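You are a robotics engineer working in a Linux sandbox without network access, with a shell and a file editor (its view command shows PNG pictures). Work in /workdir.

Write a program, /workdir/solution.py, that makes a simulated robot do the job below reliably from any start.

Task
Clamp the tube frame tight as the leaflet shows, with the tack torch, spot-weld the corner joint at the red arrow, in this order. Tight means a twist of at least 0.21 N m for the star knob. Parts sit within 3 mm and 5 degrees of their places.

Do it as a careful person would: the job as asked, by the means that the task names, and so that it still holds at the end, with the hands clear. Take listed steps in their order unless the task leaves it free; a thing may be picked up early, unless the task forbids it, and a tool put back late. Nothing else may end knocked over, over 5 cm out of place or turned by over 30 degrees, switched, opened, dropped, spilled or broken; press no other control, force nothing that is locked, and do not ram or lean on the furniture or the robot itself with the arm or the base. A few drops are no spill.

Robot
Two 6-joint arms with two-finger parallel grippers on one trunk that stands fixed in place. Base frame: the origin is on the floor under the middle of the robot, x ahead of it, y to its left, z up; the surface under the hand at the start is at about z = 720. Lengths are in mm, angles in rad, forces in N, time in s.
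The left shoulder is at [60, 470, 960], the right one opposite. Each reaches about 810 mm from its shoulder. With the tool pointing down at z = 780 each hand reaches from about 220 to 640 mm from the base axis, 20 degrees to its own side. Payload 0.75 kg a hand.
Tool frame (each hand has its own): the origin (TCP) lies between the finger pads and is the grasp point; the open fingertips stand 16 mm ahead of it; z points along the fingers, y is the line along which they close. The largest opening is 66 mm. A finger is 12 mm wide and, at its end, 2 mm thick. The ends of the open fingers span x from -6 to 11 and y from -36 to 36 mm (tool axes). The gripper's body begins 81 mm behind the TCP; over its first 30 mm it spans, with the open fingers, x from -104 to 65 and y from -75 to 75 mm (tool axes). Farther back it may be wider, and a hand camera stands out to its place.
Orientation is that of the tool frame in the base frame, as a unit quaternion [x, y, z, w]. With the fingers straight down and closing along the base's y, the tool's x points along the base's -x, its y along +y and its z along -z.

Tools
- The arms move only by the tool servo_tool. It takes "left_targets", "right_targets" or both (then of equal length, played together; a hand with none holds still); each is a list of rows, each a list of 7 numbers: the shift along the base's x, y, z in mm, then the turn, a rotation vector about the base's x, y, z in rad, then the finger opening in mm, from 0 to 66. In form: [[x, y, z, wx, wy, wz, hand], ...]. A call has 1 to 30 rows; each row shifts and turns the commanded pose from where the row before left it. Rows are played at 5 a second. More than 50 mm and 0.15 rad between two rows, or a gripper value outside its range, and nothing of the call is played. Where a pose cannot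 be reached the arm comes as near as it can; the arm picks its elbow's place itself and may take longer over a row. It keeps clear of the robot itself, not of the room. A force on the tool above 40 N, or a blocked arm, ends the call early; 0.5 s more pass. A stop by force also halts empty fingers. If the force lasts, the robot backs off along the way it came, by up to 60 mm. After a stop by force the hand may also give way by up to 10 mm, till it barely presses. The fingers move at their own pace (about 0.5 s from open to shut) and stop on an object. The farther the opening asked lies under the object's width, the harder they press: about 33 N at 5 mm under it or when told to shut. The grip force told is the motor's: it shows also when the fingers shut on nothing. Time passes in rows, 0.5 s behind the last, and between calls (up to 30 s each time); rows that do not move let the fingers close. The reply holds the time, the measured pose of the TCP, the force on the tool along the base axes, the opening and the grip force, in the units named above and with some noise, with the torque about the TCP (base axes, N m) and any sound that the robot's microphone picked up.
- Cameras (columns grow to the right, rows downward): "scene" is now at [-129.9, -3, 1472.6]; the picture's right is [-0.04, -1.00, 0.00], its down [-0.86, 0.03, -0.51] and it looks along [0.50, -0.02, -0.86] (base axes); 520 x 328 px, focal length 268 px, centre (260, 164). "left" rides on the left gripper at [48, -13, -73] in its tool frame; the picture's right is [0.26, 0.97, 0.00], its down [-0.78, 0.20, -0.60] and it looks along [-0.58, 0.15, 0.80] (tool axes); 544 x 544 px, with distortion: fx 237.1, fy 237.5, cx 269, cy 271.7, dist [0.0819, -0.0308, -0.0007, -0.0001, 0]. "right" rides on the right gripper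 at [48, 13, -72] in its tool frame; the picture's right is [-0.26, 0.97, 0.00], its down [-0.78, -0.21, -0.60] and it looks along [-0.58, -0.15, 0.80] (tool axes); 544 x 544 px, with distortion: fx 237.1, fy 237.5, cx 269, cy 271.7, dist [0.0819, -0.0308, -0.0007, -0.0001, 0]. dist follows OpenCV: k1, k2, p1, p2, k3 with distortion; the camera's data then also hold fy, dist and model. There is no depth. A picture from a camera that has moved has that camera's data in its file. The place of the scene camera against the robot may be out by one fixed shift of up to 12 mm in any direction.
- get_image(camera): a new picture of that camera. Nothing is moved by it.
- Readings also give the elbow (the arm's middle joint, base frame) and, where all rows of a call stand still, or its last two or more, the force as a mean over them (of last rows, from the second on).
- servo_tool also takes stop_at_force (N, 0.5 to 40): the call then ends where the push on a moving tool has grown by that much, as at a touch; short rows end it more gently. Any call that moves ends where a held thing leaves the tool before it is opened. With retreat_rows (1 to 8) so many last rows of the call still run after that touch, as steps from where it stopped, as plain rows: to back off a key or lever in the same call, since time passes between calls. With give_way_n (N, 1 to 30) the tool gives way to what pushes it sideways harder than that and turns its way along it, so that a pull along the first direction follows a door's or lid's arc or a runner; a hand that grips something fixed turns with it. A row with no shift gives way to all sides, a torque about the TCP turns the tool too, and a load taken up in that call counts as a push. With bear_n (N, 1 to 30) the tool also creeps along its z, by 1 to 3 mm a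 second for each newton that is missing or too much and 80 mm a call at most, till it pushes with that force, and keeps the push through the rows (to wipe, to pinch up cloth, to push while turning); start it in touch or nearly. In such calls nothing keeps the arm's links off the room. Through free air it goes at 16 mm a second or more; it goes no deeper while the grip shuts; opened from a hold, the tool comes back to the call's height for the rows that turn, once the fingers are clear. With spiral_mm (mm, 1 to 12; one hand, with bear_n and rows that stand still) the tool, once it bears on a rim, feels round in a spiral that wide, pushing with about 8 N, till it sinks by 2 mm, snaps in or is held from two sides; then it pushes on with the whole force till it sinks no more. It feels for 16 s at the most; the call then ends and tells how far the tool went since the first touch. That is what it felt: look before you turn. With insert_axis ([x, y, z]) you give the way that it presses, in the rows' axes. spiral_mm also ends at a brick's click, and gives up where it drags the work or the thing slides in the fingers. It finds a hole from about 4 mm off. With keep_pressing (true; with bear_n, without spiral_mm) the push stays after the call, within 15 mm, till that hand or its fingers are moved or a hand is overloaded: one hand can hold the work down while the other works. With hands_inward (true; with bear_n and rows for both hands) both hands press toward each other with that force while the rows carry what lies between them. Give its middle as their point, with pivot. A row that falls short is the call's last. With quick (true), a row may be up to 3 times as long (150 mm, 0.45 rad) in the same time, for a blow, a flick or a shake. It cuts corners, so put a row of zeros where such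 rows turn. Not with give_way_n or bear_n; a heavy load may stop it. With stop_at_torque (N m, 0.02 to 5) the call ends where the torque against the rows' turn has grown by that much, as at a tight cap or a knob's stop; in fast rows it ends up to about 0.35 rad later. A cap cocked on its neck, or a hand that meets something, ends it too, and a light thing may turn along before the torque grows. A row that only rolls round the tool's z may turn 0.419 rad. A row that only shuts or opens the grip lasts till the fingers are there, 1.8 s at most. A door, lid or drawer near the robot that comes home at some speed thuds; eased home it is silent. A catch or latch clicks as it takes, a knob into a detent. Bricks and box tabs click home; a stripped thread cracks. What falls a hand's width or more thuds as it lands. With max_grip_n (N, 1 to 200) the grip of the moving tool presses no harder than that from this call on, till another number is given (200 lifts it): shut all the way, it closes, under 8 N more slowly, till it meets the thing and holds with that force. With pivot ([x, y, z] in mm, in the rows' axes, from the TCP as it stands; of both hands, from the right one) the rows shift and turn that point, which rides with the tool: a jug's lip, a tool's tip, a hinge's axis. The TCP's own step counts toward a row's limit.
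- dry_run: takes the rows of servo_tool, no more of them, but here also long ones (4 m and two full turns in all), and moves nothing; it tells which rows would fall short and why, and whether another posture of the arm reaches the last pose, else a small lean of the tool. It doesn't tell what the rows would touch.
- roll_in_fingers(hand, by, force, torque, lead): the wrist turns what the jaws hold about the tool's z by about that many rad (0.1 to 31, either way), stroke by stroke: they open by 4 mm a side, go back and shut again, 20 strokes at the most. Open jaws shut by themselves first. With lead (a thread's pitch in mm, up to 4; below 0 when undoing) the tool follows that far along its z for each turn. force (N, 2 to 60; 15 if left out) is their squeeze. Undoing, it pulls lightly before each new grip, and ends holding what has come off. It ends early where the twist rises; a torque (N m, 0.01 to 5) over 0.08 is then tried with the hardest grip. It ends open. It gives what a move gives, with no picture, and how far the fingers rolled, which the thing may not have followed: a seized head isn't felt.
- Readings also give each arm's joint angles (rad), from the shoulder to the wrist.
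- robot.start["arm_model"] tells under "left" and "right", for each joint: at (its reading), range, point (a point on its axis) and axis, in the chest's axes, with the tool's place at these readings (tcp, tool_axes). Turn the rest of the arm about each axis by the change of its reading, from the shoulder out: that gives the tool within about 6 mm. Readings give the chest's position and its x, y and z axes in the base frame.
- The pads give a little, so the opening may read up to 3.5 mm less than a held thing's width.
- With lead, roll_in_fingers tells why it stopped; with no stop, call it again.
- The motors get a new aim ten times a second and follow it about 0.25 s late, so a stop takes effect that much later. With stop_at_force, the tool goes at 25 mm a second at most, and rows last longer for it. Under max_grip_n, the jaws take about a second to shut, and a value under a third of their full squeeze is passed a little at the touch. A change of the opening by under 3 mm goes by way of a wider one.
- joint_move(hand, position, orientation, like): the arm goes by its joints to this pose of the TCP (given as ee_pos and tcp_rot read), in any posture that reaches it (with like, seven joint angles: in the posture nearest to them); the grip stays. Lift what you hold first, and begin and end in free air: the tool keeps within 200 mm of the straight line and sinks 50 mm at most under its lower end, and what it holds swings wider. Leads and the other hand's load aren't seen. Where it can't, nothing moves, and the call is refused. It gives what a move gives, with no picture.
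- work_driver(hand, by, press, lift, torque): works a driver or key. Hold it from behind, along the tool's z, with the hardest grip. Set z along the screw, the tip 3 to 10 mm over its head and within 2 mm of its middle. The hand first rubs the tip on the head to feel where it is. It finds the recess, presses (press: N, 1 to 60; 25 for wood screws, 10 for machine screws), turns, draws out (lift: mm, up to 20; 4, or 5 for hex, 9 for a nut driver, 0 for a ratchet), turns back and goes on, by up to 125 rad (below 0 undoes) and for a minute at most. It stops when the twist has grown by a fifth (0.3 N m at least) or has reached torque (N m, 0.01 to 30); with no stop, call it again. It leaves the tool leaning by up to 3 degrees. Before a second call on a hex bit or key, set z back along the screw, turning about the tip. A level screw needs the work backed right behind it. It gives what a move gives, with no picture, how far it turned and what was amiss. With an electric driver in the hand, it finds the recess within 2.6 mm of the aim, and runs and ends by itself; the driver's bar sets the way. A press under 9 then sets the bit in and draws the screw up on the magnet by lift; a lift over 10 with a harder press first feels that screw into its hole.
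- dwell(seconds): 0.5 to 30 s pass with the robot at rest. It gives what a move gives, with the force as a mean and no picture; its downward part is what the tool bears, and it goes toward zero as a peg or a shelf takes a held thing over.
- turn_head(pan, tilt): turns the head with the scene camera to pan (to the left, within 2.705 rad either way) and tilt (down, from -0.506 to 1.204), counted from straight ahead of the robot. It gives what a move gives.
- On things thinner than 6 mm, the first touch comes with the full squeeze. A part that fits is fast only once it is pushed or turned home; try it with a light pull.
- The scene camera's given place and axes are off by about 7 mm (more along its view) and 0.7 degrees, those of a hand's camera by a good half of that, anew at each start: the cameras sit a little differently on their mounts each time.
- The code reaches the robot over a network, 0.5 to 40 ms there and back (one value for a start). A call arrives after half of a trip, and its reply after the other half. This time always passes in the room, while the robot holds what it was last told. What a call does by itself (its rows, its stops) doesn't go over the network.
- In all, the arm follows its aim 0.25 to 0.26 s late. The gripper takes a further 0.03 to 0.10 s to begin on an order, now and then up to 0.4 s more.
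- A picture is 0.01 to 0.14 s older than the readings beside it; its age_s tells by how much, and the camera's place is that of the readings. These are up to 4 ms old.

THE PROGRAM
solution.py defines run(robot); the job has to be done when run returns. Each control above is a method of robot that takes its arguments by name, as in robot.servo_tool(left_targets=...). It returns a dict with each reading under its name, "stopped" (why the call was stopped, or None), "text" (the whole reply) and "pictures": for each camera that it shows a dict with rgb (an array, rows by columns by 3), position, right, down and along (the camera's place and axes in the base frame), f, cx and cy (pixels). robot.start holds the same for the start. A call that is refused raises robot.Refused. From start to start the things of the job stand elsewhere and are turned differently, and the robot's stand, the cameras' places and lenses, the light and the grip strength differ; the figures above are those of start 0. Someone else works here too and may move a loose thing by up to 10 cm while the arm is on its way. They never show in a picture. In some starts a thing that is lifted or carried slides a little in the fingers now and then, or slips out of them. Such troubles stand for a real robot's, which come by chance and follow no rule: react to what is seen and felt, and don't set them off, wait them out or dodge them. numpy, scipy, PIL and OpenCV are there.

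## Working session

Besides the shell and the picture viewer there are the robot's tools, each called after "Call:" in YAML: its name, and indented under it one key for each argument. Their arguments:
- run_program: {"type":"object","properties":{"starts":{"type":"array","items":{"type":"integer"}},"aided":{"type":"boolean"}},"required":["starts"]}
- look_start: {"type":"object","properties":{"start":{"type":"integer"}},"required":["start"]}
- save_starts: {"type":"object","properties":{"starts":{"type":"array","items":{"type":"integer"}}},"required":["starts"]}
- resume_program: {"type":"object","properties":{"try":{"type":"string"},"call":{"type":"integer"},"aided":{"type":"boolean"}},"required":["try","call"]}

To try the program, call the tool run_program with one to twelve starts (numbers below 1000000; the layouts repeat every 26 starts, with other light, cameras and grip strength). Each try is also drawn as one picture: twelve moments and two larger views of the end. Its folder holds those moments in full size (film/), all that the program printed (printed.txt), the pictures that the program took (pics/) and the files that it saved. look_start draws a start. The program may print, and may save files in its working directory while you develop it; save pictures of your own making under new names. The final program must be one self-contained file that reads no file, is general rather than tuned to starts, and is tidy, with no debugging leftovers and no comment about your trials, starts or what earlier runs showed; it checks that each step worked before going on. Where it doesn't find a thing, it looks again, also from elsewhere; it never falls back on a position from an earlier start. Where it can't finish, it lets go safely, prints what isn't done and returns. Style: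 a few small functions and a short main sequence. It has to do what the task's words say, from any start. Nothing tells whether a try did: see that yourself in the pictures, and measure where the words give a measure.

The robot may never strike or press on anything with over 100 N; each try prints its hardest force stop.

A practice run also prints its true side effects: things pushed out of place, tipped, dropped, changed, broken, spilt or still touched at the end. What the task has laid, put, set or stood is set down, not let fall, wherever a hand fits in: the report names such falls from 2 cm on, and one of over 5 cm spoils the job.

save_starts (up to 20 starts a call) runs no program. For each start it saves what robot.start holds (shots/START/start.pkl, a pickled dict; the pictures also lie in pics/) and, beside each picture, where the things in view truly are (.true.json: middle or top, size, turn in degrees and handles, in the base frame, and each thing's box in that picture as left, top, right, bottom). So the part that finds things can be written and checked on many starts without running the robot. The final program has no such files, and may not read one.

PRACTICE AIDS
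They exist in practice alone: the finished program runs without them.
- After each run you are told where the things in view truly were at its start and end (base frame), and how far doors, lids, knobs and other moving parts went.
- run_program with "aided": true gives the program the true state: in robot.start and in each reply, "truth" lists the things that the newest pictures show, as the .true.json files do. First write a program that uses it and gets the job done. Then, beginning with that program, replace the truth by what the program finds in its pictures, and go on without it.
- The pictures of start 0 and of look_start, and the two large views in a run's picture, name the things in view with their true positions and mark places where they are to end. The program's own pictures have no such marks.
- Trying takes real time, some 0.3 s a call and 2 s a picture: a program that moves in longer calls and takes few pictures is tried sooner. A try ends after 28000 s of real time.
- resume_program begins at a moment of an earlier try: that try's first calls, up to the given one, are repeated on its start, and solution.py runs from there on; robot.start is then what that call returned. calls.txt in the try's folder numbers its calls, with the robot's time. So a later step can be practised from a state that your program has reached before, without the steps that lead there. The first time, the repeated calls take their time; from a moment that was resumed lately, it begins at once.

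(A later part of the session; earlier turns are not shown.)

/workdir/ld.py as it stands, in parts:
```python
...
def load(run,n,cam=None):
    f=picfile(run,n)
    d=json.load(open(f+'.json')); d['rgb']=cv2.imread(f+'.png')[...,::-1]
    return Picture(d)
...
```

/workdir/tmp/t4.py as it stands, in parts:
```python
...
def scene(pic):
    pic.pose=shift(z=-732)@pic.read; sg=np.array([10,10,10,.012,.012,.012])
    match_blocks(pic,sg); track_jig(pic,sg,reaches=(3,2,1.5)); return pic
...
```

```bash
cd /workdir && cat src/e_plan.py src/f_cell.py
```

```text
# ---------------------------------------------------------------- planning

def span(x0, x1, y0, y1, z0, z1):
    """The box between these bounds."""
    return shift((x0 + x1) / 2, (y0 + y1) / 2, (z0 + z1) / 2), np.array([x1 - x0, y1 - y0, z1 - z0]) / 2


STUD_TOP = 40.0
STUDS = [span(-4, 4, y - 4, y + 4, 0, STUD_TOP) for y in (-100, 100)]
PLATE = span(-135, 135, -190, 190, TABLE, 0)
JIG = [PLATE] + [span(*block, 0, BLOCK_TOP) for block in BLOCKS]
GROUND = [span(-195, 530, -615, 615, -60, TABLE - 5), PLATE, span(-113.5, 113.5, -173.5, 173.5, TABLE, 3)]
SURROUNDINGS = [span(272, 500, 50, 490, TABLE, 400), span(335, 600, -620, -290, TABLE, 400),
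                span(520, 700, -900, 900, TABLE, 900), span(148, 210, 32, 104, TABLE, 30), span(173, 197, 58, 82, 30, 40)]
STAND = [span(-13, 131, -452, -388, TABLE, -5), *(span(x - 6, x + 6, -448, -392, TABLE, 88) for x in (10, 110))]
TORCH = [span(-25, 168, -437, -403, 64, 110), span(-72, -25, -427, -413, 80, 99),
         (shift(-81, -420, 54) @ ry(-57 * DEG), np.array([38, 9, 9]))]
GRIP_DEPTH = {"clamp bar": 8.0, "star knob": 15.0}
RESTS = ([(-58, y, np.pi / 2) for y in (0, -50, 50, -100, 100)] + [(x, 0, 0) for x in (-28, 0, 28)]
         + [(-165, y, np.pi / 2) for y in (0, -80, 80)])
FINGER_GAP, HOVER, STROKE, REGRASP_COST = 4.0, 28.0, np.pi / 3, 7.0


def clearance(points, boxes):
    """The least distance between the points and the boxes."""
    low, high = points.min(0), points.max(0)
    near = [box for box in boxes
            if (abs(box[0][:3, 3] - (low + high) / 2) < (high - low) / 2 + abs(box[0][:3, :3]) @ box[1] + 30).all()]
    return min([30.0] + [distance_to(box, points).min() for box in near])


def grasps(part):
    """Ways to hold a part by its top: (cost, the tool's pose in the part's frame). The hand leans along it."""
    length, _, top = part.half
    offsets = {160: (0, 25, 50, 70, 90, 110), 79.5: (0, 20, 40, 55), 39.5: (0, 12, 24), 16: (0,)}[length]
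    for offset in sorted({*offsets, *(-o for o in offsets)}):
        for lean in (-36, -28, -20, -10, 0, 12, 24, 33, 40, 47):
            depth = GRIP_DEPTH.get(part.kind, 11.0) - 6 * abs(np.sin(lean * DEG))
            grasp = shift(offset, 0, top - depth) @ ry(-lean * DEG) @ DOWN @ inv(FINGERTIP)
            mark = apply(inv(grasp), [-106 if part.kind == "clamp bar" else -length, 0, top])
            unseen = mark[0] - 48 > 0.2 * (mark[2] + 72) and part.kind != "long tube"
            grazing = part.kind == "star knob" and lean > 24
            yield (offset / 45) ** 2 * (1 + length / 160) + ((lean + 5) / 24) ** 2 + unseen + 8 * grazing, grasp


def equal_poses(part, pose):
    """The poses that the part's symmetry makes the same."""
    count = 24 if part.kind == "star knob" else 2
    return [(0.0, pose @ rz(2 * np.pi * k / count)) for k in range(count)]


def skewed_poses(part, pose):
    """Also poses a little off, into which the shutting fingers turn the part."""
    poses = equal_poses(part, pose)
    if part.kind == "star knob":
        return poses
    yaws = (0, -15, 15, -30, 30) if part.half[0] < 100 else (0,)
    return [(cost + (roll / 6) ** 2 + (yaw / 9) ** 2, p @ rz(yaw * DEG) @ rx(roll * DEG))
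            for cost, p in poses for roll in (0, -9, 9, -18, 18) for yaw in yaws]


def opening_for(part, grasp):
    """The opening with which the fingers pass a part, from the tool's pose in the part's frame."""
    if part.kind == "star knob":
        return 2 * (part.half[1] + FINGER_GAP)
    along, _, up = abs(grasp[:3, 1])
    return 2 * (part.half[1] + FINGER_GAP) + 45 * along + 22 * up


class Stop:
    """How a hand takes or leaves a part: the tool's pose there and the shift by which it comes and goes."""

    def __init__(self, cost, tool, away, opening):
        self.cost, self.tool, self.away, self.opening = cost, tool, away, opening


def best_stop(arm, part, grasp, poses, at, boxes, sweep=(0,)):
    """The best stop for this grasp at one of the poses of a part that lies `at`; None if there is none.
    `sweep` gives the turns about the vertical that the hand must be able to make there."""
    best = Stop(np.inf, None, None, None)
    for cost, pose in sorted(poses, key=lambda item: item[0]):
        tool = pose @ grasp
        if cost > best.cost or norm(wrist_of(tool) - arm.root) > REACH:
            continue
        tools = [pose @ rz(angle) @ grasp for angle in sweep]
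        spare = min(arm.spare_reach(shift(z=z) @ t) for t in tools for z in (0, HOVER))
        cost += 6 * np.exp(-spare / 8) + 0.15 * abs(arm.joints_for(tool)[5])
        if spare < 0 or cost > best.cost or np.ptp([arm.joints_for(t)[5] for t in tools]) > 3.5:
            continue
        opening = opening_for(part, inv(at) @ tool)
        hand = hand_points(opening)
        room = min(clearance(apply(t, hand), boxes) for t in tools)
        load = apply(at, part.points[part.points[:, 2] > 9]) if part.kind == "star knob" else np.zeros((0, 3))
        for extra, away in enumerate((np.array([0, 0, HOVER]), -2 * HOVER * tool[:3, 2] * [1, 1, 0.35])):
            swept = np.concatenate([np.r_[apply(tool, hand), load] + u * away for u in (0.4, 0.7, 1.0, 1.6)])
            free = min(room, clearance(swept, boxes)) if room > 0 else -1
            total = cost + extra + 12 * np.exp(-free / 2.5)
            if free > 0 and total < best.cost and arm.spare_reach(shift(*away) @ tool) >= 0:
                best = Stop(total, tool, away, opening)
            if free >= min(room, 8):
                break
    return best if best.cost < np.inf else None


def rests_for(part, supports, others):
    """The poses in which the part would lie steady and free, to be taken anew."""
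    for place in RESTS:
        rested = lay(part.kind, *place, supports)
        bottom, spread = rested.pose[2, 3] - part.half[2], grid(*[np.linspace(-1, 1, 21)] * 2, [0])
        borne = spread[heights_under(apply(rested.pose, spread * part.half), supports) > bottom - 1, :2]
        around = apply(rested.pose, spread * (part.half + 6))
        if (min(*borne.max(0), *-borne.min(0)) > 0.35 and heights_under(around, supports).max() < bottom + 1
                and clearance(around, others) > 4 and norm(rested.pose[:2, 3] - part.pose[:2, 3]) > 20):
            yield rested.pose


class Leg:
    """One carry: an arm takes the part with a grasp and leaves it at a pose."""

    def __init__(self, arm, grasp, take, leave, cost):
        self.arm, self.grasp, self.take, self.leave, self.cost = arm, grasp, take, leave, cost


def plan_leg(arms, part, goal, rests, boxes):
    """The first carry on the cheapest way to the goal: straight there, or to one of the rests,
    where the part can be taken anew. Gives it and whether it ends at the goal; None if there is no way."""
    sweep = (0, -STROKE / 2, STROKE / 2) if part.kind == "star knob" else (0,)
    ways = []
    for arm, (cost, grasp) in itertools.product(arms, grasps(part)):
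        take = best_stop(arm, part, grasp, skewed_poses(part, part.pose), part.pose, boxes)
        leave = best_stop(arm, part, grasp, equal_poses(part, goal), goal, boxes, sweep)
        ways.append((arm, grasp, cost, take, leave))
    plans = [(Leg(arm, grasp, take, leave, 2 * cost + take.cost + leave.cost), True)
             for arm, grasp, cost, take, leave in ways if take and leave]
    for rest in rests:
        if any(leg.cost < REGRASP_COST + 4 for leg, _ in plans):
            break
        first, second = [], []
        for arm, grasp, cost, take, leave in ways:
            stop = best_stop(arm, part, grasp, equal_poses(part, rest), rest, boxes) if take or leave else None
            if stop and take:
                first.append(Leg(arm, grasp, take, stop, cost + take.cost + stop.cost))
            if stop and leave:
                second.append(2 * cost + stop.cost + leave.cost)
        if first and second:
            leg = min(first, key=lambda leg: leg.cost)
            leg.cost += min(second) + REGRASP_COST
            plans.append((leg, False))
    return min(plans, key=lambda plan: plan[0].cost, default=None)


# ---------------------------------------------------------------- the work cell

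SCENE_ERROR = np.array([10, 10, 10, 0.012, 0.012, 0.012])
UNCALIBRATED = np.array([15, 15, 15, 0.06, 0.06, 0.06])
CALIBRATED = np.array([1.5, 1.5, 1.5, 0.005, 0.005, 0.005])
JIG_VIEWS = ((-170, 0, 200, 0, 0), (-110, 70, 110, -25, -10), (-110, -70, 110, 25, -10), (-60, 0, 80, 0, 20),
             (-40, -50, 90, 70, 15), (0, 0, 120, 130, 25), (20, 0, 90, 160, 25), (-130, 0, 75, 0, 0),
             (-40, 50, 90, -70, 15), (0, 0, 120, -130, 25))
SPOTS = list(np.array([(-90, -340), (-90, -500), (80, -310), (100, -520), (220, -400), (200, -220), (-165, -170),
                       (-165, 0), (0, -110), (0, 90), (180, -50), (-110, 270), (100, 270), (-110, 450), (100, 450)]))


class Cell:
    """The bench as the robot knows it."""

    def __init__(self, robot):
        self.robot, self.parts = robot, []
        self.arms = self.left, self.right = [Arm(robot, side) for side in ("left", "right")]
        self.fixed, self.torch, self.base = [], TORCH, np.eye(4)

    def obstacles(self, without=None):
        return self.fixed + self.torch + [part.box for part in self.parts if part is not without]

    def covers(self, without=None):
        """What can hide other things from a camera."""
        return STUDS + self.torch + [part.box for part in self.parts if part is not without]

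    def supports(self):
        return JIG + [part.box for part in self.parts if part.placed]

    def scene_picture(self):
        pic = Picture(self.robot.get_image(camera="scene")["pictures"]["scene"])
        pic.pose = self.base @ pic.read
        return pic

    def find_jig(self):
        for arm in self.arms:
            arm.jump(arm.rest_pose())
            arm.parked = True
        self.base = shift(z=TABLE - BENCH_HEIGHT)
        for pan, tilt in ((None, None), (0, 1.0), (0.3, 0.9), (-0.3, 0.9)):
            if pan is not None:
                self.robot.turn_head(pan=pan, tilt=tilt)
            pic = self.scene_picture()
            if match_blocks(pic, SCENE_ERROR) and track_jig(pic, SCENE_ERROR, reaches=(3, 2, 1.5)) is not None:
                break
        else:
            raise Failed("the jig is not to be seen")
        self.base = pic.pose @ inv(pic.read)
        for arm in self.arms:
            arm.base = arm.fitted_base = arm.rough_base = self.base
        trunk = [span(-300, 195, -620, 620, 0, 835), span(-60, 165, 365, 575, 0, 1000), span(-60, 165, -575, -365, 0, 1000)]
        self.fixed = GROUND + STUDS + SURROUNDINGS + STAND + [(self.base @ pose, half) for pose, half in trunk]

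    def calibrate(self, arm):
        self.make_room(arm)
        for view in JIG_VIEWS:
            self.travel(arm, arm.view_of((0, 0), *view))
            pic = arm.picture()
            if arm.views or match_blocks(pic, UNCALIBRATED):
                spread = track_jig(pic, UNCALIBRATED)
                log("calib", arm.side, getattr(pic, "info", None), (pic.pose - arm.pose @ arm.mount)[:3, 3])  #DBG
                if spread is not None:
                    arm.calibrate(pic, spread)
        log("calibrated", arm.offsets * 1000, untwist(inv(arm.read_mount) @ arm.mount) * [1, 1, 1, 1000, 1000, 1000])  #DBG
        if len(arm.views) < 6:
            raise Failed(f"the {arm.side} camera does not see the jig well enough")

    def look(self, arm):
        """A picture from the hand. Where it shows the jig, it corrects the arm's pose."""
        base, arm.base = arm.base, arm.fitted_base
        pic = arm.picture()
        if track_jig(pic, CALIBRATED, self.covers(), (6, 3, 1.5)) is None:
            pic.pose = base @ inv(arm.base) @ pic.pose
        arm.base = pic.pose @ inv(arm.pose @ arm.mount) @ arm.base
        arm.place_load()
        self.robot.note(kind="look", side=arm.side, cam=pic.pose, tool=arm.pose, width=arm.width, mount=arm.mount, parts=[(p.kind, p.pose) for p in self.parts], load=self.parts.index(arm.load) if arm.load in self.parts else None, info=getattr(pic, "info", None))  #DBG
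        return pic

    def route(self, arm, goal, width):
        """Rows of joint values that lead to a pose over whatever is in the way, no higher than needed."""
        boxes, points = self.obstacles(arm.load), hand_points(width)[::2]
        if arm.load:
            points = np.r_[points, apply(arm.hold, arm.load.points)]
        start, ways = arm.pose_at(arm.target), []
        wanted = min(18, *(clearance(apply(pose, points), boxes) - 2 for pose in (start, goal)))
        for height in np.arange(min(start[2, 3], goal[2, 3], 290), 300, 15):
            joints = arm.way_over(start, goal, height)
            ways.append((min(clearance(apply(arm.pose_at(q), points), boxes) for q in joints), joints))
            if ways[-1][0] >= wanted:
                return joints
        log("tight travel", max(way[0] for way in ways), wanted)  #DBG
        return max(ways, key=lambda way: way[0] // 2)[1]

    def travel(self, arm, goal, grip=None):
        """Moves to a pose; where the arm is stopped, it rises and sets out anew."""
        arm.grip = arm.grip if grip is None else grip
        for _ in range(3):
            if not arm.aim_known:
                arm.go(shift(z=40) @ arm.pose)
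                arm.jump(arm.pose)
            if arm.play(self.route(arm, goal, max(arm.width, arm.grip))):
                return
        raise Failed(f"the {arm.side} arm is blocked")

    def park(self, arm):
        if not arm.parked:
            arm.base = arm.fitted_base
            self.travel(arm, arm.rest_pose(), OPEN)
            arm.parked = True

    def make_room(self, arm):
        self.park(self.right if arm is self.left else self.left)

    def survey(self):
        """Finds the parts that lie on the table or got lost anew."""
        for arm in self.arms:
            self.park(arm)
        lost = [part.pose[:2, 3] for part in self.parts if part.lost and part.kind == "star knob"]
        self.parts = [part for part in self.parts if not part.lost and (not part.on_table or part.kind == "star knob")]
        found = find_bars(self.scene_picture(), self.parts, self.supports())
        for part in sorted(found, key=lambda part: -part.score):
            if self.missing(part.kind):
                self.parts.append(part)
        log("survey", [(p.kind[:3], *map(round, p.pose[:3, 3]), round(yaw_of(p.pose) / DEG), round(float(p.score), 1)) for p in found])  #DBG
        if self.right.views:
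            self.seek_knobs(lost + sorted(SPOTS, key=lambda spot: min([norm(spot - at) for at in lost] or [0])))

    def view(self, spot):
        """A hand's picture of a spot on the bench."""
        arm = self.right if spot[1] < 100 else self.left
        self.make_room(arm)
        poses = [arm.view_of(spot, ahead, 0, 135, 0, 0) for ahead in range(-45, -300, -40)]
        self.travel(arm, next(pose for pose in [*poses, arm.rest_pose()] if self.free(arm, pose)), OPEN)
        return self.look(arm)

    def free(self, arm, pose):
        return arm.spare_reach(pose) >= 0 and clearance(apply(pose, hand_points(OPEN)), self.obstacles()) > 8

    def seek_knobs(self, spots):
        """Looks at the spots in turn till both knobs are known, and more closely at what may be one."""
        doubtful = []
        while spots and self.missing("star knob"):
            spot = spots.pop(0)
            for knob in find_knobs(self.view(spot), (*spot, TABLE + 20), 220, self.supports()):
                at = knob.pose[:2, 3]
                log("knob?", spot, at, knob.score, self.robot.truth(knob))  #DBG
                if any(norm(at - part.pose[:2, 3]) < 28 for part in self.parts if part.kind == "star knob"):
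                    continue
                if knob.score > 14 and self.missing("star knob"):
                    self.parts.append(knob)
                elif all(norm(at - other) > 28 for other in doubtful):
                    doubtful.append(at)
                    spots.insert(0, at)

    def missing(self, kind):
        return COUNTS[kind] - sum(part.kind == kind for part in self.parts)

    def views(self, arm, stop, count):
        """Pictures of what lies at a stop, from above it; two are taken from both sides."""
        axis, pics = (stop.tool @ arm.mount)[:3, 2], []
        for aside in (0,) if count == 1 else (-35, 35, -70, 70, 0):
            for back in (-60 * axis + [0, 0, 45], -30 * axis + [0, 0, 60], [0, 0, 80], [0, 0, 30] + stop.away):
                pose = shift(*back) @ stop.tool @ shift(y=aside)
                if len(pics) < count and self.free(arm, pose):
                    self.travel(arm, pose, OPEN)
                    pics.append(self.look(arm))
                    break
        if not pics:
            self.travel(arm, shift(*stop.away) @ stop.tool, stop.opening)
        return pics or [self.look(arm)]

    def refind(self, pics, part, along, aside):
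        """Measures a lying part that may be so many mm off. Gives how it was moved."""
        before, uneven = part.pose, 4.0 if len(pics) > 1 else 0.01
        reach = max(along, aside) * pics[0].focal[0] / norm(part.pose[:3, 3] - pics[0].pose[:3, 3])
        sigma = np.array([along, aside, uneven, 1e-5, uneven / part.half[0], aside / 100])
        ends = "all" if part.on_table else "clear"
        score = fit_box(pics, part, sigma, (reach, reach / 2.5, 2), self.covers(part), ends)
        log("refind", part.kind, round(float(score), 2), getattr(part, "info", None), untwist(inv(before) @ part.pose) * [1, 1, 1, 57, 57, 57], self.robot.truth(part))  #DBG
        if score < 0.5:
            part.pose, part.lost = before, True
            raise Again(f"the {part.kind} is not where it was")
        return part.pose @ inv(before)

    def watch(self, arm):
        """Measures how the held part sits in the fingers. At first it may sit askew, later it may slide."""
        pic, part, fresh = self.look(arm), arm.load, arm.first_hold is None
        before = arm.pose @ (arm.hold if fresh else arm.first_hold)
        usual = [1, 1, 0.3, 0.002, 0.01, 0.01] if fresh else [1, 0.03, 0.7, 0.001, 0.03, 0.0007]
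        for sigma, reaches in ((usual, (7, 3, 1.5)), ([3, 0.3, 3, 0.002, 0.15, 0.003], (30, 14, 6, 3, 1.5))):
            part.pose = before
            score = fit_box([pic], part, np.array(sigma), reaches, self.covers(part), "clear")
            log("watch", round(float(score), 2), getattr(part, "info", None), untwist(inv(before) @ part.pose) * [1, 1, 1, 57, 57, 57], self.robot.truth(part))  #DBG
            if score >= 0.5:
                arm.hold = inv(arm.pose) @ part.pose
                arm.first_hold = arm.hold if fresh or sigma is not usual else arm.first_hold
                break
        arm.place_load()

    def take(self, leg, part):
        """Picks a part up, after checking from close by that it still lies there."""
        arm, stop = leg.arm, leg.take
        self.make_room(arm)
        tool = self.refind(self.views(arm, stop, 1 if part.on_table else 2), part, 10, 10) @ stop.tool
        self.travel(arm, shift(*stop.away) @ tool, stop.opening)
        tool = self.refind([self.look(arm)], part, 1.2, 4) @ tool
        arm.settle(shift(*0.8 * stop.away) @ tool, (4, 1.5, 4))
        if not arm.settle(tool, (3, 1.5, 2)):
            arm.go(shift(*stop.away) @ tool)
            raise Again(f"the fingers did not get down to the {part.kind}")
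        lying = inv(arm.pose) @ part.pose
        arm.set_grip(0, 1)
        log("gripped", arm.width, untwist(inv(tool) @ arm.pose)[:3], arm.reply[arm.side + "_gripper_force"])  #DBG
        if abs(arm.width - 2 * part.half[1] + 2) > 4.5:
            part.lost = True
            arm.set_grip(stop.opening, 1)
            arm.go(shift(*stop.away) @ tool)
            raise Again(f"the fingers missed the {part.kind}")
        arm.load, arm.hold, arm.first_hold = part, inv(leg.grasp), None
        arm.hold[[0, 2], 3] = lying[[0, 2], 3]
        arm.go(shift(*stop.away) @ tool, pace=8)
        self.watch(arm)

    def steer(self, arm, pose, tolerance):
        """Lowers the held part to a pose, again and again till its ends are within the tolerances along its axes."""
        for attempt in range(8):
            arm.go(shift(z=7) @ pose @ inv(arm.hold), pose @ inv(arm.hold))
            if not attempt:
                self.watch(arm)
            error = arm.load.off(pose)
            log("steer", error.ravel())  #DBG
            if (abs(error) < np.array(tolerance) * (1 + attempt / 8)).all():
                return

    def release(self, arm, stop):
        arm.relax()
        part, arm.load = arm.load, None
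        arm.set_grip(stop.opening, 1)
        arm.go(shift(*stop.away) @ arm.pose, pace=8)
        return part

    def set_down(self, leg):
        """Lays the held part on a rest."""
        arm, pose = leg.arm, leg.leave.tool @ inv(leg.grasp)
        self.travel(arm, shift(*leg.leave.away) @ pose @ inv(arm.hold))
        self.steer(arm, shift(z=10) @ pose, (3, 2, 5))
        arm.go(shift(z=-4) @ pose @ inv(arm.hold), pace=4, free=False)
        self.release(arm, leg.leave).pose = pose

    def choose(self, kind, goal):
        """A loose part of this kind, its next carry, and whether that ends at the goal."""
        for arm in self.arms:
            arm.base = arm.fitted_base
        loose, plans = [part for part in self.parts if not part.placed], []
        for part in sorted(loose, key=lambda part: norm(part.pose[:2, 3] - goal[:2, 3]) - 20 * part.pose[2, 3]):
            if part.kind == kind and not any(plan[1].cost < 20 for plan in plans):
                rests = rests_for(part, self.supports(), STUDS + [other.box for other in loose if other is not part])
                plan = plan_leg(self.arms, part, goal, rests, self.obstacles(part))
                plans += [(part, *plan)] if plan else []
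        if not plans:
            raise Again(f"no {kind} is within reach")
        return min(plans, key=lambda plan: plan[1].cost)

    def bring(self, kind, goal, fit):
        """Sees to it that a part of this kind is at the goal, where `fit` puts it in. Gives the part."""
        for part in self.parts:
            if part.placed and norm(part.pose[:3, 3] - goal[:3, 3]) < 12:
                return part
        for _ in range(4):
            part, leg, last = self.choose(kind, goal)
            log("LEG", kind, goal[:2, 3], "from", part.pose[:3, 3].round(), leg.arm.side, "s", (leg.grasp @ FINGERTIP)[0, 3].round(), "lean", (np.arcsin(leg.grasp[0, 2]) / DEG).round(), "cost", np.array([leg.cost, leg.take.cost, leg.leave.cost]), last or (leg.leave.tool @ inv(leg.grasp))[:3, 3])  #DBG
            self.take(leg, part)
            if last:
                fit(self, leg)
                part.pose, part.placed = goal, True
                return part
            self.set_down(leg)
        raise Again(f"the {kind} does not get to its place")

    def persist(self, step, *details):
        """Does a step. After a trouble it looks over the bench and begins the step anew."""
        for attempt in range(10):
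            try:
                if attempt:
                    self.survey()
                return step(self, *details)
            except Again as trouble:
                print(f"Looking again: {trouble}.")
                log("AGAIN", trouble)  #DBG
        raise Failed("too many troubles")
```

```bash
cd /workdir && cat src/g_fit.py src/h_knob.py src/z_main.py build.py dbg.py exp/r9.py
```

```text
# ---------------------------------------------------------------- fitting the tubes

def tipped(seat, part, end, along, height, slope):
    """The part's pose with one end that far along and above its seat, and the other end `slope` mm higher."""
    corner = shift(end * part.half[0], 0, -part.half[2])
    return seat @ shift(end * along, 0, height) @ corner @ ry(end * slope / (2 * part.half[0])) @ inv(corner)


def lower(cell, arm, seat, rim, tolerance, tries):
    """Aligns the held part just above what stands `rim` mm over its seat and lowers it past that.
    Where it lands on top, it is lifted and tried again, later also a little aside. Gives whether it got past."""
    for attempt in range(tries):
        aim = seat @ shift(*circle(7)[3 * attempt % 7] * max(attempt - 3, 0) / 6)
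        cell.steer(arm, shift(z=rim + 5) @ aim, tolerance)
        arm.go(shift(z=rim - 9) @ aim @ inv(arm.hold), pace=3, free=False)
        log("lowered", arm.load.off(seat).ravel())  #DBG
        if arm.load.off(seat)[:, 2].mean() < rim - 3.5:
            return True
    return False


def press_home(arm, seat):
    """Pushes the held part lightly till it is down."""
    for push in (2, 5, 8):
        arm.push = push
        arm.go(seat @ inv(arm.hold), pace=3, free=False)
        log("press", arm.load.off(seat).ravel())  #DBG
        if arm.load.off(seat)[:, 2].mean() < 1.2:
            break
    arm.push = 0


def insert_tube(cell, leg):
    """Dips one end between the neighbours, slides it up to one of them, and lowers the other end."""
    arm, seat = leg.arm, leg.leave.tool @ inv(leg.grasp)
    tube = arm.load
    rim = BLOCK_TOP if tube.kind == "long tube" else 20.0
    end = max((-1, 1), key=lambda end: min(arm.spare_reach(tipped(seat, tube, end, 0, rim, 10) @ leg.grasp), 25))
    for _ in range(4):
        cell.travel(arm, shift(z=rim + 20) @ seat @ shift(x=18) @ inv(arm.hold))
        cell.watch(arm)
        cell.steer(arm, tipped(seat, tube, end, -5, rim + 8, 10), (2.5, 1.5, 4.0))
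        steps = ((-5, rim - 8, 10), (3, rim - 8, 10), (2, rim - 9, 0), (0, -1, 0))
        arm.go(*(tipped(seat, tube, end, *step) @ inv(arm.hold) for step in steps), pace=3, free=False)
        press_home(arm, seat)
        cell.watch(arm)
        log("in?", tube.off(seat).ravel())  #DBG
        if (tube.off(seat)[:, 2] < 5).all():
            break
    check_seat(cell, leg, seat)


def check_seat(cell, leg, seat):
    """Lets go of the part, and looks whether it is in its seat."""
    part = cell.release(leg.arm, leg.leave)
    pics, guess = cell.views(leg.arm, leg.leave, 2), part.pose
    sigma = np.array([0.01, 1.5, 3, 1e-5, 3 / part.half[0], 1.5 / part.half[0]])
    for part.pose, reaches in ((seat, (6, 3, 1.5)), (guess, (16, 7, 3, 1.5))):
        score = fit_box(pics, part, sigma, reaches, cell.covers(part), "none")
        log("check", round(float(score), 2), getattr(part, "info", None), part.off(seat).ravel(), cell.robot.truth(part))  #DBG
        if score > 0.55:
            break
    part.lost = score < 0.4
    if part.lost or abs(part.off(seat)[:, 1]).max() > 2.2 or part.off(seat)[:, 2].max() > 3:
        raise Again(f"the {part.kind} is not in its seat")


def insert_bar(cell, leg):
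    """Lowers the bar's holes over both studs."""
    arm, seat = leg.arm, leg.leave.tool @ inv(leg.grasp)
    rim = STUD_TOP - 20
    cell.travel(arm, shift(z=rim + 15) @ seat @ inv(arm.hold))
    cell.watch(arm)
    for _ in range(3):
        lower(cell, arm, seat, rim, (1.2, 1.2, 3), 12)
        cell.watch(arm)
        if (arm.load.off(seat)[:, 2] < rim - 2).all():
            break
    else:
        raise Failed("the bar does not go over the studs")
    press_home(arm, seat)
    check_seat(cell, leg, seat)


# ---------------------------------------------------------------- the knobs

KNOB_STARTED, KNOB_HOME, KNOB_WIDTH, PITCH = 47.0, 40.0, 30.7, 1.25
SNUG, TIGHT, WRIST_FRICTION = 0.12, 0.35, 0.08


def swing(arm, seat, grasp, start, end, hop=0.0):
    """Turns the hand about the stud; with open fingers it hops, so as to come down on its place."""
    shares = np.linspace(0, 1, int(abs(end - start) / 0.13) + 2)[1:]
    poses = [shift(z=hop) @ seat @ rz(start + u * (end - start)) @ grasp for u in shares]
    poses += [seat @ rz(end) @ grasp] if hop else []
    return arm.play([arm.joints_for(pose) for pose in poses], free=hop > 0)


def start_knob(cell, leg):
    """Sets the knob on its stud and gives it a first turn. A light pull tells whether the thread has taken."""
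    arm, seat = leg.arm, leg.leave.tool @ inv(leg.grasp)
    cell.travel(arm, shift(z=20) @ seat @ rz(STROKE / 2) @ inv(arm.hold))
    for attempt in range(16):
        aim = seat @ shift(*circle(7)[3 * attempt % 7] * np.clip(attempt - 1, 0, 9) / 4)
        cell.steer(arm, shift(z=8) @ aim @ rz(STROKE / 2), (1, 1, 3))
        arm.go(shift(z=-2) @ aim @ rz(STROKE / 2) @ inv(arm.hold), pace=3, free=False)
        log("set on", untwist(inv(seat) @ arm.load.pose)[:3], cell.robot.truth(arm.load))  #DBG
        swing(arm, shift(z=-2) @ aim, inv(arm.hold), STROKE / 2, -STROKE / 2)
        down = arm.pose
        arm.go(shift(z=10) @ down, pace=4, free=False)
        log("pulled", (arm.pose - down)[:3, 3], cell.robot.truth(arm.load))  #DBG
        if arm.pose[2, 3] - down[2, 3] < 4.5:
            cell.release(arm, leg.leave)
            return
        swing(arm, shift(z=10) @ aim, inv(arm.hold), -STROKE / 2, STROKE / 2)
    raise Failed("the knob does not take on its stud")


def best_turn(cell, knob, haste):
    """The arm, grasp and stop for turning a knob on its stud, and half of their stroke.
    In haste a wide stroke counts, otherwise an upright hand, which holds best."""
    ways = []
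    for arm, (_, grasp), half in itertools.product(cell.arms, grasps(knob), np.array([30, 45, 60, 75]) * DEG):
        arm.base = arm.fitted_base
        sweep = np.linspace(-half, half, 5)
        stop = best_stop(arm, knob, grasp, equal_poses(knob, knob.pose), knob.pose, cell.obstacles(knob), sweep)
        cost = 8 * grasp[0, 2] ** 2 + 3 / half if haste else 25 * grasp[0, 2] ** 2 + half
        ways += [(cost + stop.cost, arm, grasp, stop, half)] if stop else []
    if not ways:
        raise Failed("the knob is out of reach")
    return min(ways, key=lambda way: way[0])[1:]


def regrip(arm, seat, grasp, start, end):
    """Opens, turns the hand back and takes the knob anew. Gives whether it is in the fingers."""
    arm.set_grip(46, 1)
    for _ in range(4):
        if not swing(arm, seat, grasp, start, end, hop=6):
            break
        start, off = end, apply(inv(seat @ rz(end)), (arm.pose @ inv(grasp))[:3, 3])
        if (abs(off) < (2.5, 3, 2.5)).all():
            arm.set_grip(0, 1)
            log("regrip", arm.width, off)  #DBG
            return abs(arm.width - KNOB_WIDTH) < 2.5
    return False


def turn_knob(cell, knob, twist):
    """Turns a knob down in steps till the wrist feels this twist against it."""
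    arm, grasp, stop, half = best_turn(cell, knob, twist < TIGHT)
    seat, step = stop.tool @ inv(grasp), (15 if twist < TIGHT else 5) * DEG
    log("TURN", arm.side, "lean", np.arcsin(grasp[0, 2]) / DEG, "half", half / DEG)  #DBG
    cell.make_room(arm)
    cell.refind(cell.views(arm, stop, 1), knob, 3, 3)
    knob.pose = seat
    cell.travel(arm, shift(*stop.away) @ stop.tool, 46)
    cell.look(arm)
    arm.settle(shift(z=12) @ seat @ rz(half) @ grasp, (2, 2, 4))
    angle, gripped_at, felt = half, None, 0
    for _ in range(int(16 * np.pi / step)):
        if gripped_at is None or angle < -half + step / 2:
            start, angle = angle, half if angle < -half + 2.5 * step else angle
            if not regrip(arm, seat, grasp, start, angle):
                break
            gripped_at = (arm.pose @ inv(grasp))[:2, 3]
        start, angle = angle, -half if seat[2, 3] > KNOB_HOME + 0.9 and twist < TIGHT else angle - step
        if not swing(arm, seat, grasp, start, angle):
            break
        seat[2, 3] = max(seat[2, 3] - PITCH * (start - angle) / (2 * np.pi), KNOB_HOME)
        felt, drift = (-arm.twist - WRIST_FRICTION) / abs(grasp[2, 2]), norm((arm.pose @ inv(grasp))[:2, 3] - gripped_at)
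        log("   twist", round(felt, 2), arm.width, round(drift, 1), cell.robot.yaw(knob))  #DBG
        if felt > twist:
            break
        if drift > 4.5 or arm.width < KNOB_WIDTH - 1.6:
            gripped_at = None
    arm.set_grip(46, 1)
    arm.go(shift(*stop.away) @ arm.pose, pace=8)
    if felt <= twist:
        raise Again("the knob is not tight yet")
    return felt


def clamp(cell, seat):
    """Sees to it that a knob sits on this stud and is tight."""
    knob = cell.bring("star knob", seat, start_knob)
    turn_knob(cell, knob, SNUG)
    print(f"The knob is tight at {turn_knob(cell, knob, TIGHT):.2f} N m.")


# ---------------------------------------------------------------- the job

TUBE_SEATS = ([("long tube", flat(x, 0, 10, np.pi / 2)) for x in (-90, 90)]
              + [("cross tube", flat(0, y, 10)) for y in (-150, 150, -50, 50)]
              + [("short tube", flat(x, y, 10, np.pi / 2)) for y in (100, -100, 0) for x in (35, -35)])


def job(cell):
    cell.find_jig()
    cell.survey()
    for arm in cell.arms:
        cell.calibrate(arm)
    cell.survey()
    for kind, seat in TUBE_SEATS:
        cell.persist(Cell.bring, kind, seat, insert_tube)
        cell.robot.checkpoint(cell)  #DBG
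    cell.persist(Cell.bring, "clamp bar", flat(0, 0, 25, np.pi / 2), insert_bar)
    cell.robot.checkpoint(cell)  #DBG
    for y in (100, -100):
        cell.persist(clamp, flat(0, y, KNOB_STARTED))
        cell.robot.checkpoint(cell)  #DBG
    for arm in cell.arms:
        cell.park(arm)
    cell.robot.checkpoint(cell)  #DBG


def run(robot):
    import sys; sys.path.insert(0, "/workdir"); import dbg; return dbg.run(robot, globals())  #DBG
    job(Cell(robot))
import sys,glob,re
final='--final' in sys.argv
extra=[a for a in sys.argv[1:] if not a.startswith('--')]
src=''.join(open(f).read() for f in sorted(glob.glob('/workdir/src/*.py')))
if final: src=''.join(l for l in src.splitlines(True) if '#DBG' not in l)
open('/workdir/lib.py','w').write(src)
for e in extra: src+='\n\n'+open(e).read()
compile(src,'solution.py','exec')
open('/workdir/solution.py','w').write(src)
print(len(src.splitlines()),'lines')
import pickle, time, traceback, os, json
import numpy as np
class Logged:
    """dev wrapper: logs calls and replies without pixels"""
    def __init__(s, robot):
        s._r=robot; s.log=[]; s.start=robot.start; s.Refused=robot.Refused; s.n=0; s.extra=[]; s.t=robot.start.get('t',0); s.tr=robot.start.get('truth'); s.J=None; s.g=None
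    def __getattr__(s,name):
        f=getattr(s._r,name)
        def call(**kw):
            rep=f(**kw); s.n+=1; s.t=rep.get('t',s.t)
            s.tr=rep.get('truth') or s.tr
            s.log.append((s.n,name,kw,{k:v for k,v in rep.items() if k!='pictures'}))
            for l in rep['text'].split('\n'):
                if any(w in l for w in ('sound','heard','click','thud','crack')): s.g['log']('SOUND',l)
            return rep
        return call
    def stamp(s): return f'[{s.n} {s.t:.0f}s]'
    def note(s,**kw): s.extra.append((s.n,kw))
    def things(s):
        t=s.tr
        if not t: return []
        if isinstance(t,dict): t=t.get('things') or sum((v if isinstance(v,list) else v.get('things',[]) for v in t.values()),[])
        return t
    def truth(s,part):
        if not s.tr: return ''
        b=s.g['CELL'].base; o=np.linalg.inv(b)[:3,3]
        J=np.array([round((o[0]-15)/50)*50+15,round((o[1]-40)/50)*50+40,732])
        c=[t for t in s.things() if t['name']==part.kind]
        if not c: return 'T?'
        t=min(c,key=lambda t:np.linalg.norm(np.array(t['centre'])-J-part.pose[:3,3]))
        yaw=np.degrees(np.arctan2(part.pose[1,0],part.pose[0,0]))
        return f"T-err {part.pose[:3,3]-(np.array(t['centre'])-J)} yaw {(yaw-t['yaw']+90)%180-90:.1f} tilt {t.get('tilt')}/{np.degrees(np.arccos(min(part.pose[2,2],1))):.1f}"
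    def checkpoint(s,cell):
        r=cell.robot
        cell.robot=None
        for a in cell.arms: a.robot=None
        st=dict(cell={k:v for k,v in cell.__dict__.items() if k not in('arms','left','right','parts')},
                parts=[dict(p.__dict__) for p in cell.parts],
                arms=[{k:(v if k!='load' else (cell.parts.index(v) if v in cell.parts else None)) for k,v in a.__dict__.items() if k!='reply'} for a in cell.arms])
        cell.robot=r
        for a in cell.arms: a.robot=r
        pickle.dump(st,open(f'state_{s.n}.pkl','wb')); s.g['log']('CHECKPOINT',s.n,'t',s.t); s.dump()
    def dump(s): pickle.dump((s.log,s.extra),open('log.pkl','wb'))
def restore(g,robot,f):
    st=pickle.load(open(f,'rb'))
    cell=g['Cell'].__new__(g['Cell']); cell.__dict__.update(st['cell']); cell.robot=robot; cell.parts=[]
    for d in st['parts']:
        p=g['Part'](d['kind'],d['pose']); p.__dict__.update(d); cell.parts.append(p)
    cell.arms=[]
    for d in st['arms']:
        a=g['Arm'].__new__(g['Arm']); a.__dict__.update(d); a.robot=robot; a.load=None if d['load'] is None else cell.parts[d['load']]; a.reply=robot.start; cell.arms.append(a)
    cell.left,cell.right=cell.arms
    return cell
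def run(robot,g):
    robot=Logged(robot); robot.g=g; g['LOG']=open('dbg.txt','w'); t0=time.time()
    try:
        if robot.start.get('t',0)>0 and 'RESUME' in g:
            g['CELL']=cell=restore(g,robot,g['RESUME']); g['resumed'](cell)
        else:
            g['CELL']=cell=g['Cell'](robot); g['job'](cell)
    except BaseException:
        traceback.print_exc(file=g['LOG']); print(traceback.format_exc()[-400:])
    finally:
        robot.dump(); print('real',round(time.time()-t0),'s'); g['LOG'].close()
def _yaw(s,part):
    t=s.log[-1][3].get('truth')
    if not t: return ''
    b=s.g['CELL'].base; o=np.linalg.inv(b)[:3,3]
    J=np.array([round((o[0]-15)/50)*50+15,round((o[1]-40)/50)*50+40,732])
    c=[x for x in t if x['name']==part.kind and np.linalg.norm(np.array(x['centre'])-J-part.pose[:3,3])<30]
    return [(x['yaw'],x['centre'][2]-732) for x in c]
Logged.yaw=_yaw
RESUME='/workdir/runs/024_start0/state_831.pkl'
SIZES["tack torch"]=(130,32,36)
def tt(cell):
    return [(t['yaw'],t['tilt'],np.array(t['handles'][0])-[465,-60,732]) for t in cell.robot.log[-1][3].get('truth',[]) if t['name']=='tack torch']
def extra(r): return [l for l in r['text'].split('\n') if not l.startswith(('left','right','chest','head','t:','stops'))]
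def resumed(cell):
    L,R=cell.arms
    home=flat(60,-420,91); grasp=shift(0,0,-13)@DOWN@inv(FINGERTIP)
    cell.travel(R,shift(z=45)@home@grasp,50)
    R.settle(home@grasp,(2,1.5,2)); R.set_grip(0,1); log('grip',R.width,tt(cell))
    torch=Part("tack torch",home); torch.points=np.r_[torch.points,[(-156,0,-61),(-130,0,-20),(105,0,0)]]
    R.load,R.hold=torch,inv(R.pose)@home; cell.torch=[]
    R.go(shift(z=45)@home@grasp,pace=6)
    goal=flat(83.3,-150,90.5)
    cell.travel(R,shift(z=20)@goal@inv(R.hold)); cell.look(R)
    spot=np.array([185,70]); head=np.arctan2(*(spot-L.root[:2])[::-1])
    press=flat(*spot,44,head)@ry(-50*DEG)@DOWN@shift(z=-16)
    cell.travel(L,shift(z=20)@press,0); L.settle(shift(z=8)@press,(1.5,1.5,1.5))
    for k in range(10):
        R.go(shift(z=7)@goal@inv(R.hold),goal@inv(R.hold)); e=torch.pose[:3,3]-goal[:3,3]; log('steer',e,tt(cell))
        if k==0: cell.look(R)
        elif (abs(e)<[1.2,1.2,0.8]).all(): break
    R.relax(); log('relaxed',torch.pose[:3,3],tt(cell))
    down=shift(z=-7)@press
    L.play([L.joints_for(p) for p in line(L.pose_at(L.target),down,5)+[down]*7+line(down,shift(z=15)@press,8)]); log(extra(L.reply))
    R.note(L.reply); log('right now',torch.pose[:3,3],tt(cell))
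    R.go(shift(z=40)@R.pose)
    cell.travel(L,L.view_of((-80,-150),-100,0,60,0,30),OPEN); cell.look(L); cell.park(L)
    cell.travel(R,shift(z=45)@home@inv(R.hold)); cell.look(R)
    for k in range(4):
        R.go(shift(z=30)@home@inv(R.hold),shift(z=22)@home@inv(R.hold)); log('over stand',torch.pose[:3,3],tt(cell))
    R.go(shift(z=-3)@home@inv(R.hold),pace=4,free=False); log('down',torch.pose[:3,3],tt(cell)); R.relax(); R.load=None; R.set_grip(50,1); R.go(shift(z=50)@R.pose); log('left',tt(cell)); cell.torch=TORCH; cell.park(R)
```

```bash
cd /workdir && ls runs shots | head -100 && cat ld.py show.py lg.sh tmp/ed.py && ls runs/025_start0 runs/025_start0/pics | head -80
```

```text
runs:
003_start16
004_start0
005_start0
006_start0
006_start26
007_start0
008_start0
009_start0
010_start0
011_start0
012_start0
012_start17
013_start17
014_start17
015_start17
016_start17
017_start17
018_start17
019_start17
020_start17
021_start17
022_start17
023_start17
024_start0
025_start0
026_start0

shots:
0
1
10
11
12
13
14
15
16
17
18
19
2
20
21
22
23
24
25
3
4
5
6
7
8
9
import sys,json,pickle,glob,os; sys.path.insert(0,'/workdir')
from lib import *
np.set_printoptions(precision=2,suppress=True,linewidth=200)
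_c={}
def picfile(run,n):
    if run not in _c:
        log,_=pickle.load(open(run+'/log.pkl','rb'))
        fs=sorted((f for f in glob.glob(run+'/pics/*.png') if not os.path.basename(f).startswith('000')),key=lambda f:int(os.path.basename(f).split('_')[0]))
        ns=[l[0] for l in log if l[1]=='get_image']
        _c[run]=dict(zip(ns,fs[len(fs)-len(ns):]))
    return _c[run][n][:-4]
def load(run,n,cam=None):
    f=picfile(run,n)
    d=json.load(open(f+'.json')); d['rgb']=cv2.imread(f+'.png')[...,::-1]
    return Picture(d)
def save(f,im): cv2.imwrite('/workdir/tmp/'+f,np.ascontiguousarray(np.clip(im,0,255).astype(np.uint8)[...,::-1]))
def ortho(pic,pose,x0,x1,y0,y1,res,gamma=1.0,step=10):
    """image of the plane z=0 of pose; x to the right, y up; grid"""
    X,Y=np.meshgrid(np.arange(x0,x1,res),np.arange(y1,y0,-res))
    uv=pic.project(apply(pose,np.stack([X,Y,0*X],-1).reshape(-1,3))).reshape(*X.shape,2).astype(np.float32)
    im=cv2.remap(pic.rgb,uv,None,cv2.INTER_CUBIC); im=(255*(np.clip(im,0,255)/255)**gamma).astype(np.uint8)
    ov=im.copy()
    for x in range(int(np.ceil(x0/step))*step,int(x1),step):
        u=int(round((x-x0)/res)); cv2.line(ov,(u,0),(u,im.shape[0]),(0,255,0) if x%50 else (255,0,255),1)
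    for y in range(int(np.ceil(y0/step))*step,int(y1),step):
        v=int(round((y1-y)/res)); cv2.line(ov,(0,v),(im.shape[1],v),(0,255,0) if y%50 else (255,0,255),1)
    im=cv2.addWeighted(im,.75,ov,.25,0)
    for x in range(int(np.ceil(x0/50))*50,int(x1),50): cv2.putText(im,str(x),(int((x-x0)/res),12),0,.4,(255,255,0),1)
    for y in range(int(np.ceil(y0/50))*50,int(y1),50): cv2.putText(im,str(y),(0,int((y1-y)/res)),0,.4,(255,255,0),1)
    return im
def tile(ims,cols):
    H=max(i.shape[0] for i in ims);W=max(i.shape[1] for i in ims); rows=(len(ims)+cols-1)//cols
    M=np.zeros((rows*H,cols*W,3),np.uint8)
    for k,i in enumerate(ims): M[k//cols*H:k//cols*H+i.shape[0],k%cols*W:k%cols*W+i.shape[1]]=np.clip(i,0,255)
    return M
"""show.py run n1 n2 ... : hand pictures with the model (as it was before the fit) drawn in"""
import sys; sys.path.insert(0,'/workdir')
from ld import *
def looks(run):
    log,ex=pickle.load(open(run+'/log.pkl','rb')); return log,{n:e for n,e in ex if e['kind']=='look'}
def hidden(pic,e):
    for side in (-1, 1):
        points = apply(inv(e['mount']), finger(side, e['width']+.7))
        for near in (points[:len(points) // 2], points[len(points) // 3:]):
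            cv2.fillConvexPoly(pic.hidden, cv2.convexHull(pic.pixels(near[near[:, 2] > 5]).round().astype(np.int32)), 1.0)
    pic.hidden = cv2.dilate(pic.hidden, np.ones((3, 3)))
def getpic(run,n,L):
    p=load(run,n)
    if n in L: p.pose=L[n]['cam']; hidden(p,L[n])
    return p
def draw(p,parts,k=1.,mask=True,gamma=.8):
    im=(255*(cv2.resize(p.rgb,None,fx=k,fy=k,interpolation=cv2.INTER_CUBIC).clip(0,255)/255)**gamma).astype(np.uint8)
    for kind,pose in parts:
        pt=Part(kind,pose); a,b,c=pt.half
        if kind=='star knob': e=np.array([(r*np.cos(t),r*np.sin(t),c) for t in np.arange(0,6.28,.2) for r in (4,16)])
        else: e=box_edges(pt,apply(inv(pose),p.pose[:3,3]))[0][:,0]
        X=apply(inv(p.pose)@pose,e); X=X[X[:,2]>10]
        for u,v in (p.pixels(X)+.5)*k-.5:
            if 0<=u<im.shape[1]-1 and 0<=v<im.shape[0]-1: im[int(round(v)),int(round(u))]=(255,0,255) if kind!='clamp bar' else (0,255,0)
    if mask:
        cs,_=cv2.findContours(cv2.resize(p.hidden,None,fx=k,fy=k,interpolation=0).astype(np.uint8),cv2.RETR_LIST,cv2.CHAIN_APPROX_NONE); cv2.drawContours(im,cs,-1,(0,120,0),1)
    return im[::-1,::-1].copy()
if __name__=='__main__':
    a=sys.argv[1:]; k=1.;cols=3
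    if a[0].startswith('-'): k,cols=map(float,a.pop(0)[1:].split(',')); cols=int(cols)
    run=glob.glob(f'/workdir/runs/{int(a[0]):03d}_start{a[0].split(":")[1]}' if ':' in a[0] and 0 else (f'/workdir/runs/{int(a[0].split(":")[0]):03d}_start'+(a[0].split(':')[1] if ':' in a[0] else '*')))[0]
    log,L=looks(run); ims=[]
    for n in map(int,a[1:]):
        p=getpic(run,n,L); im=draw(p,L[n]['parts'] if n in L else [],k)
        if p.rgb.shape[0]!=p.rgb.shape[1]: im=im[::-1,::-1].copy()
        cv2.putText(im,str(n),(4,16),0,.6,(255,255,0),2); ims.append(im)
    save('a.png',tile(ims,cols))
#!/bin/bash
# lg.sh RUN pattern [width]
cat /workdir/runs/$1*/dbg.txt | sed 's/array//g; s/np.float64//g; s/ \+/ /g; s/\[ /[/g; s/ \]/]/g' | grep -E "$2" | cut -c1-${3:-150}
def sub(f,a,b,cnt=1):
    f='/workdir/src/'+f; s=open(f).read(); assert a in s,(f,a); open(f,'w').write(s.replace(a,b,cnt))
def between(f,a,b,new):
    """replace from the start of a up to (not including) b; b None = to the end"""
    f='/workdir/src/'+f; s=open(f).read(); i=s.index(a); j=len(s) if b is None else s.index(b,i+1); open(f,'w').write(s[:i]+new+s[j:])
runs/025_start0:
calls.txt
dbg.txt
film
film.png
log.pkl
pics
printed.txt
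solution.py
state_20.pkl
state_37.pkl
state_51.pkl

runs/025_start0/pics:
895_right.json
895_right.png
897_right.json
897_right.png
899_right.json
899_right.png
901_right.json
901_right.png
903_right.json
903_right.png
905_right.json
905_right.png
909_right.json
909_right.png
913_right.json
913_right.png
918_right.json
918_right.png
920_left.json
920_left.png
922_left.json
922_left.png
924_left.json
924_left.png
926_left.json
926_left.png
928_left.json
928_left.png
930_left.json
930_left.png
943_left.json
943_left.png
945_left.json
945_left.png
```

View /workdir/start0/pics/000_scene.png

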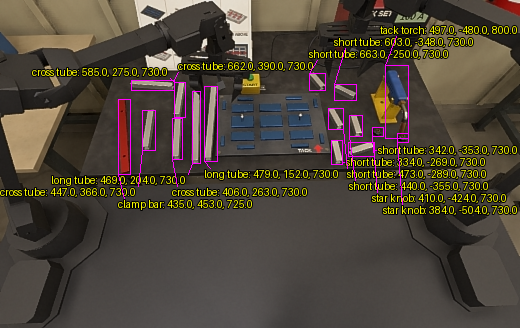

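```bash
cd /workdir && ls shots/3 shots/3/pics && python3 - <<'E'
import json,glob,numpy as np
for s in range(26):
    t=json.load(open(glob.glob(f'shots/{s}/pics/*scene.true.json')[0]))
    t=t if isinstance(t,list) else t.get('things')
    if s==0: print(sorted({x['name'] for x in t})); print([x for x in t if 'torch' in x['name']])
    x=[x for x in t if 'torch' in x['name']]
    print(s,[(a['centre'],a['yaw'],a.get('handles')) for a in x],[(a['name'],a.get('centre') or a.get('top')) for a in t if a['name'] not in ('tack torch','long tube','cross tube','short tube','clamp bar','star knob')])
E
```

```text
shots/3:
pics
start.pkl

shots/3/pics:
000_left.json
000_left.png
000_left.true.json
000_right.json
000_right.png
000_right.true.json
000_scene.json
000_scene.png
000_scene.true.json
['clamp bar', 'cross tube', 'long tube', 'short tube', 'star knob', 'tack torch']
[{'name': 'tack torch', 'centre': [497.0, -480.0, 800.0], 'size': [267.0, 32.0, 81.0], 'yaw': 180.0, 'tilt': 0, 'foot_top_z': [760.0, 841.0], 'handles': [[525.0, -480.0, 823.0]], 'box': [385, 65, 408, 138]}]
0 [([497.0, -480.0, 800.0], 180.0, [[525.0, -480.0, 823.0]])] []
1 [([447.0, -430.0, 800.0], 180.0, [[475.0, -430.0, 823.0]])] []
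2 [([497.0, -380.0, 800.0], 180.0, [[525.0, -380.0, 823.0]])] []
3 [([497.0, -430.0, 800.0], 180.0, [[525.0, -430.0, 823.0]])] []
4 [([447.0, -430.0, 800.0], 180.0, [[475.0, -430.0, 823.0]])] [('frame jig', [415.0, -10.0, 746.0])]
5 [([497.0, -430.0, 800.0], 180.0, [[525.0, -430.0, 823.0]])] []
6 [([498.0, -480.0, 800.0], -180.0, [[525.0, -480.0, 823.0]])] []
7 [([548.0, -430.0, 800.0], -180.0, [[575.0, -430.0, 823.0]])] []
8 [([447.0, -430.0, 800.0], 180.0, [[475.0, -430.0, 823.0]])] []
9 [([547.0, -480.0, 800.0], 180.0, [[575.0, -480.0, 823.0]])] []
10 [([497.0, -430.0, 800.0], 180.0, [[525.0, -430.0, 823.0]])] []
11 [([447.0, -430.0, 800.0], 180.0, [[475.0, -430.0, 823.0]])] []
12 [([497.0, -380.0, 800.0], 180.0, [[525.0, -380.0, 823.0]])] []
13 [([447.0, -380.0, 800.0], 180.0, [[475.0, -380.0, 823.0]])] []
14 [([498.0, -480.0, 800.0], -180.0, [[525.0, -480.0, 823.0]])] [('frame jig', [465.0, -60.0, 746.0])]
15 [([548.0, -480.0, 800.0], -180.0, [[575.0, -480.0, 823.0]])] []
16 [([447.0, -380.0, 800.0], 180.0, [[475.0, -380.0, 823.0]])] []
17 [([547.0, -530.0, 800.0], 180.0, [[575.0, -530.0, 823.0]])] [('frame jig', [515.0, -110.0, 746.0])]
18 [([547.0, -480.0, 800.0], 180.0, [[575.0, -480.0, 823.0]])] []
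19 [([497.0, -480.0, 800.0], 180.0, [[525.0, -480.0, 823.0]])] []
20 [([497.0, -530.0, 800.0], 180.0, [[525.0, -530.0, 823.0]])] []
21 [([448.0, -430.0, 800.0], -180.0, [[475.0, -430.0, 823.0]])] [('frame jig', [415.0, -10.0, 746.0])]
22 [([448.0, -430.0, 800.0], -180.0, [[475.0, -430.0, 823.0]])] []
23 [([497.0, -380.0, 800.0], 180.0, [[525.0, -380.0, 823.0]])] []
24 [([497.0, -380.0, 800.0], 180.0, [[525.0, -380.0, 823.0]])] []
25 [([497.0, -480.0, 800.0], 180.0, [[525.0, -480.0, 823.0]])] []
```

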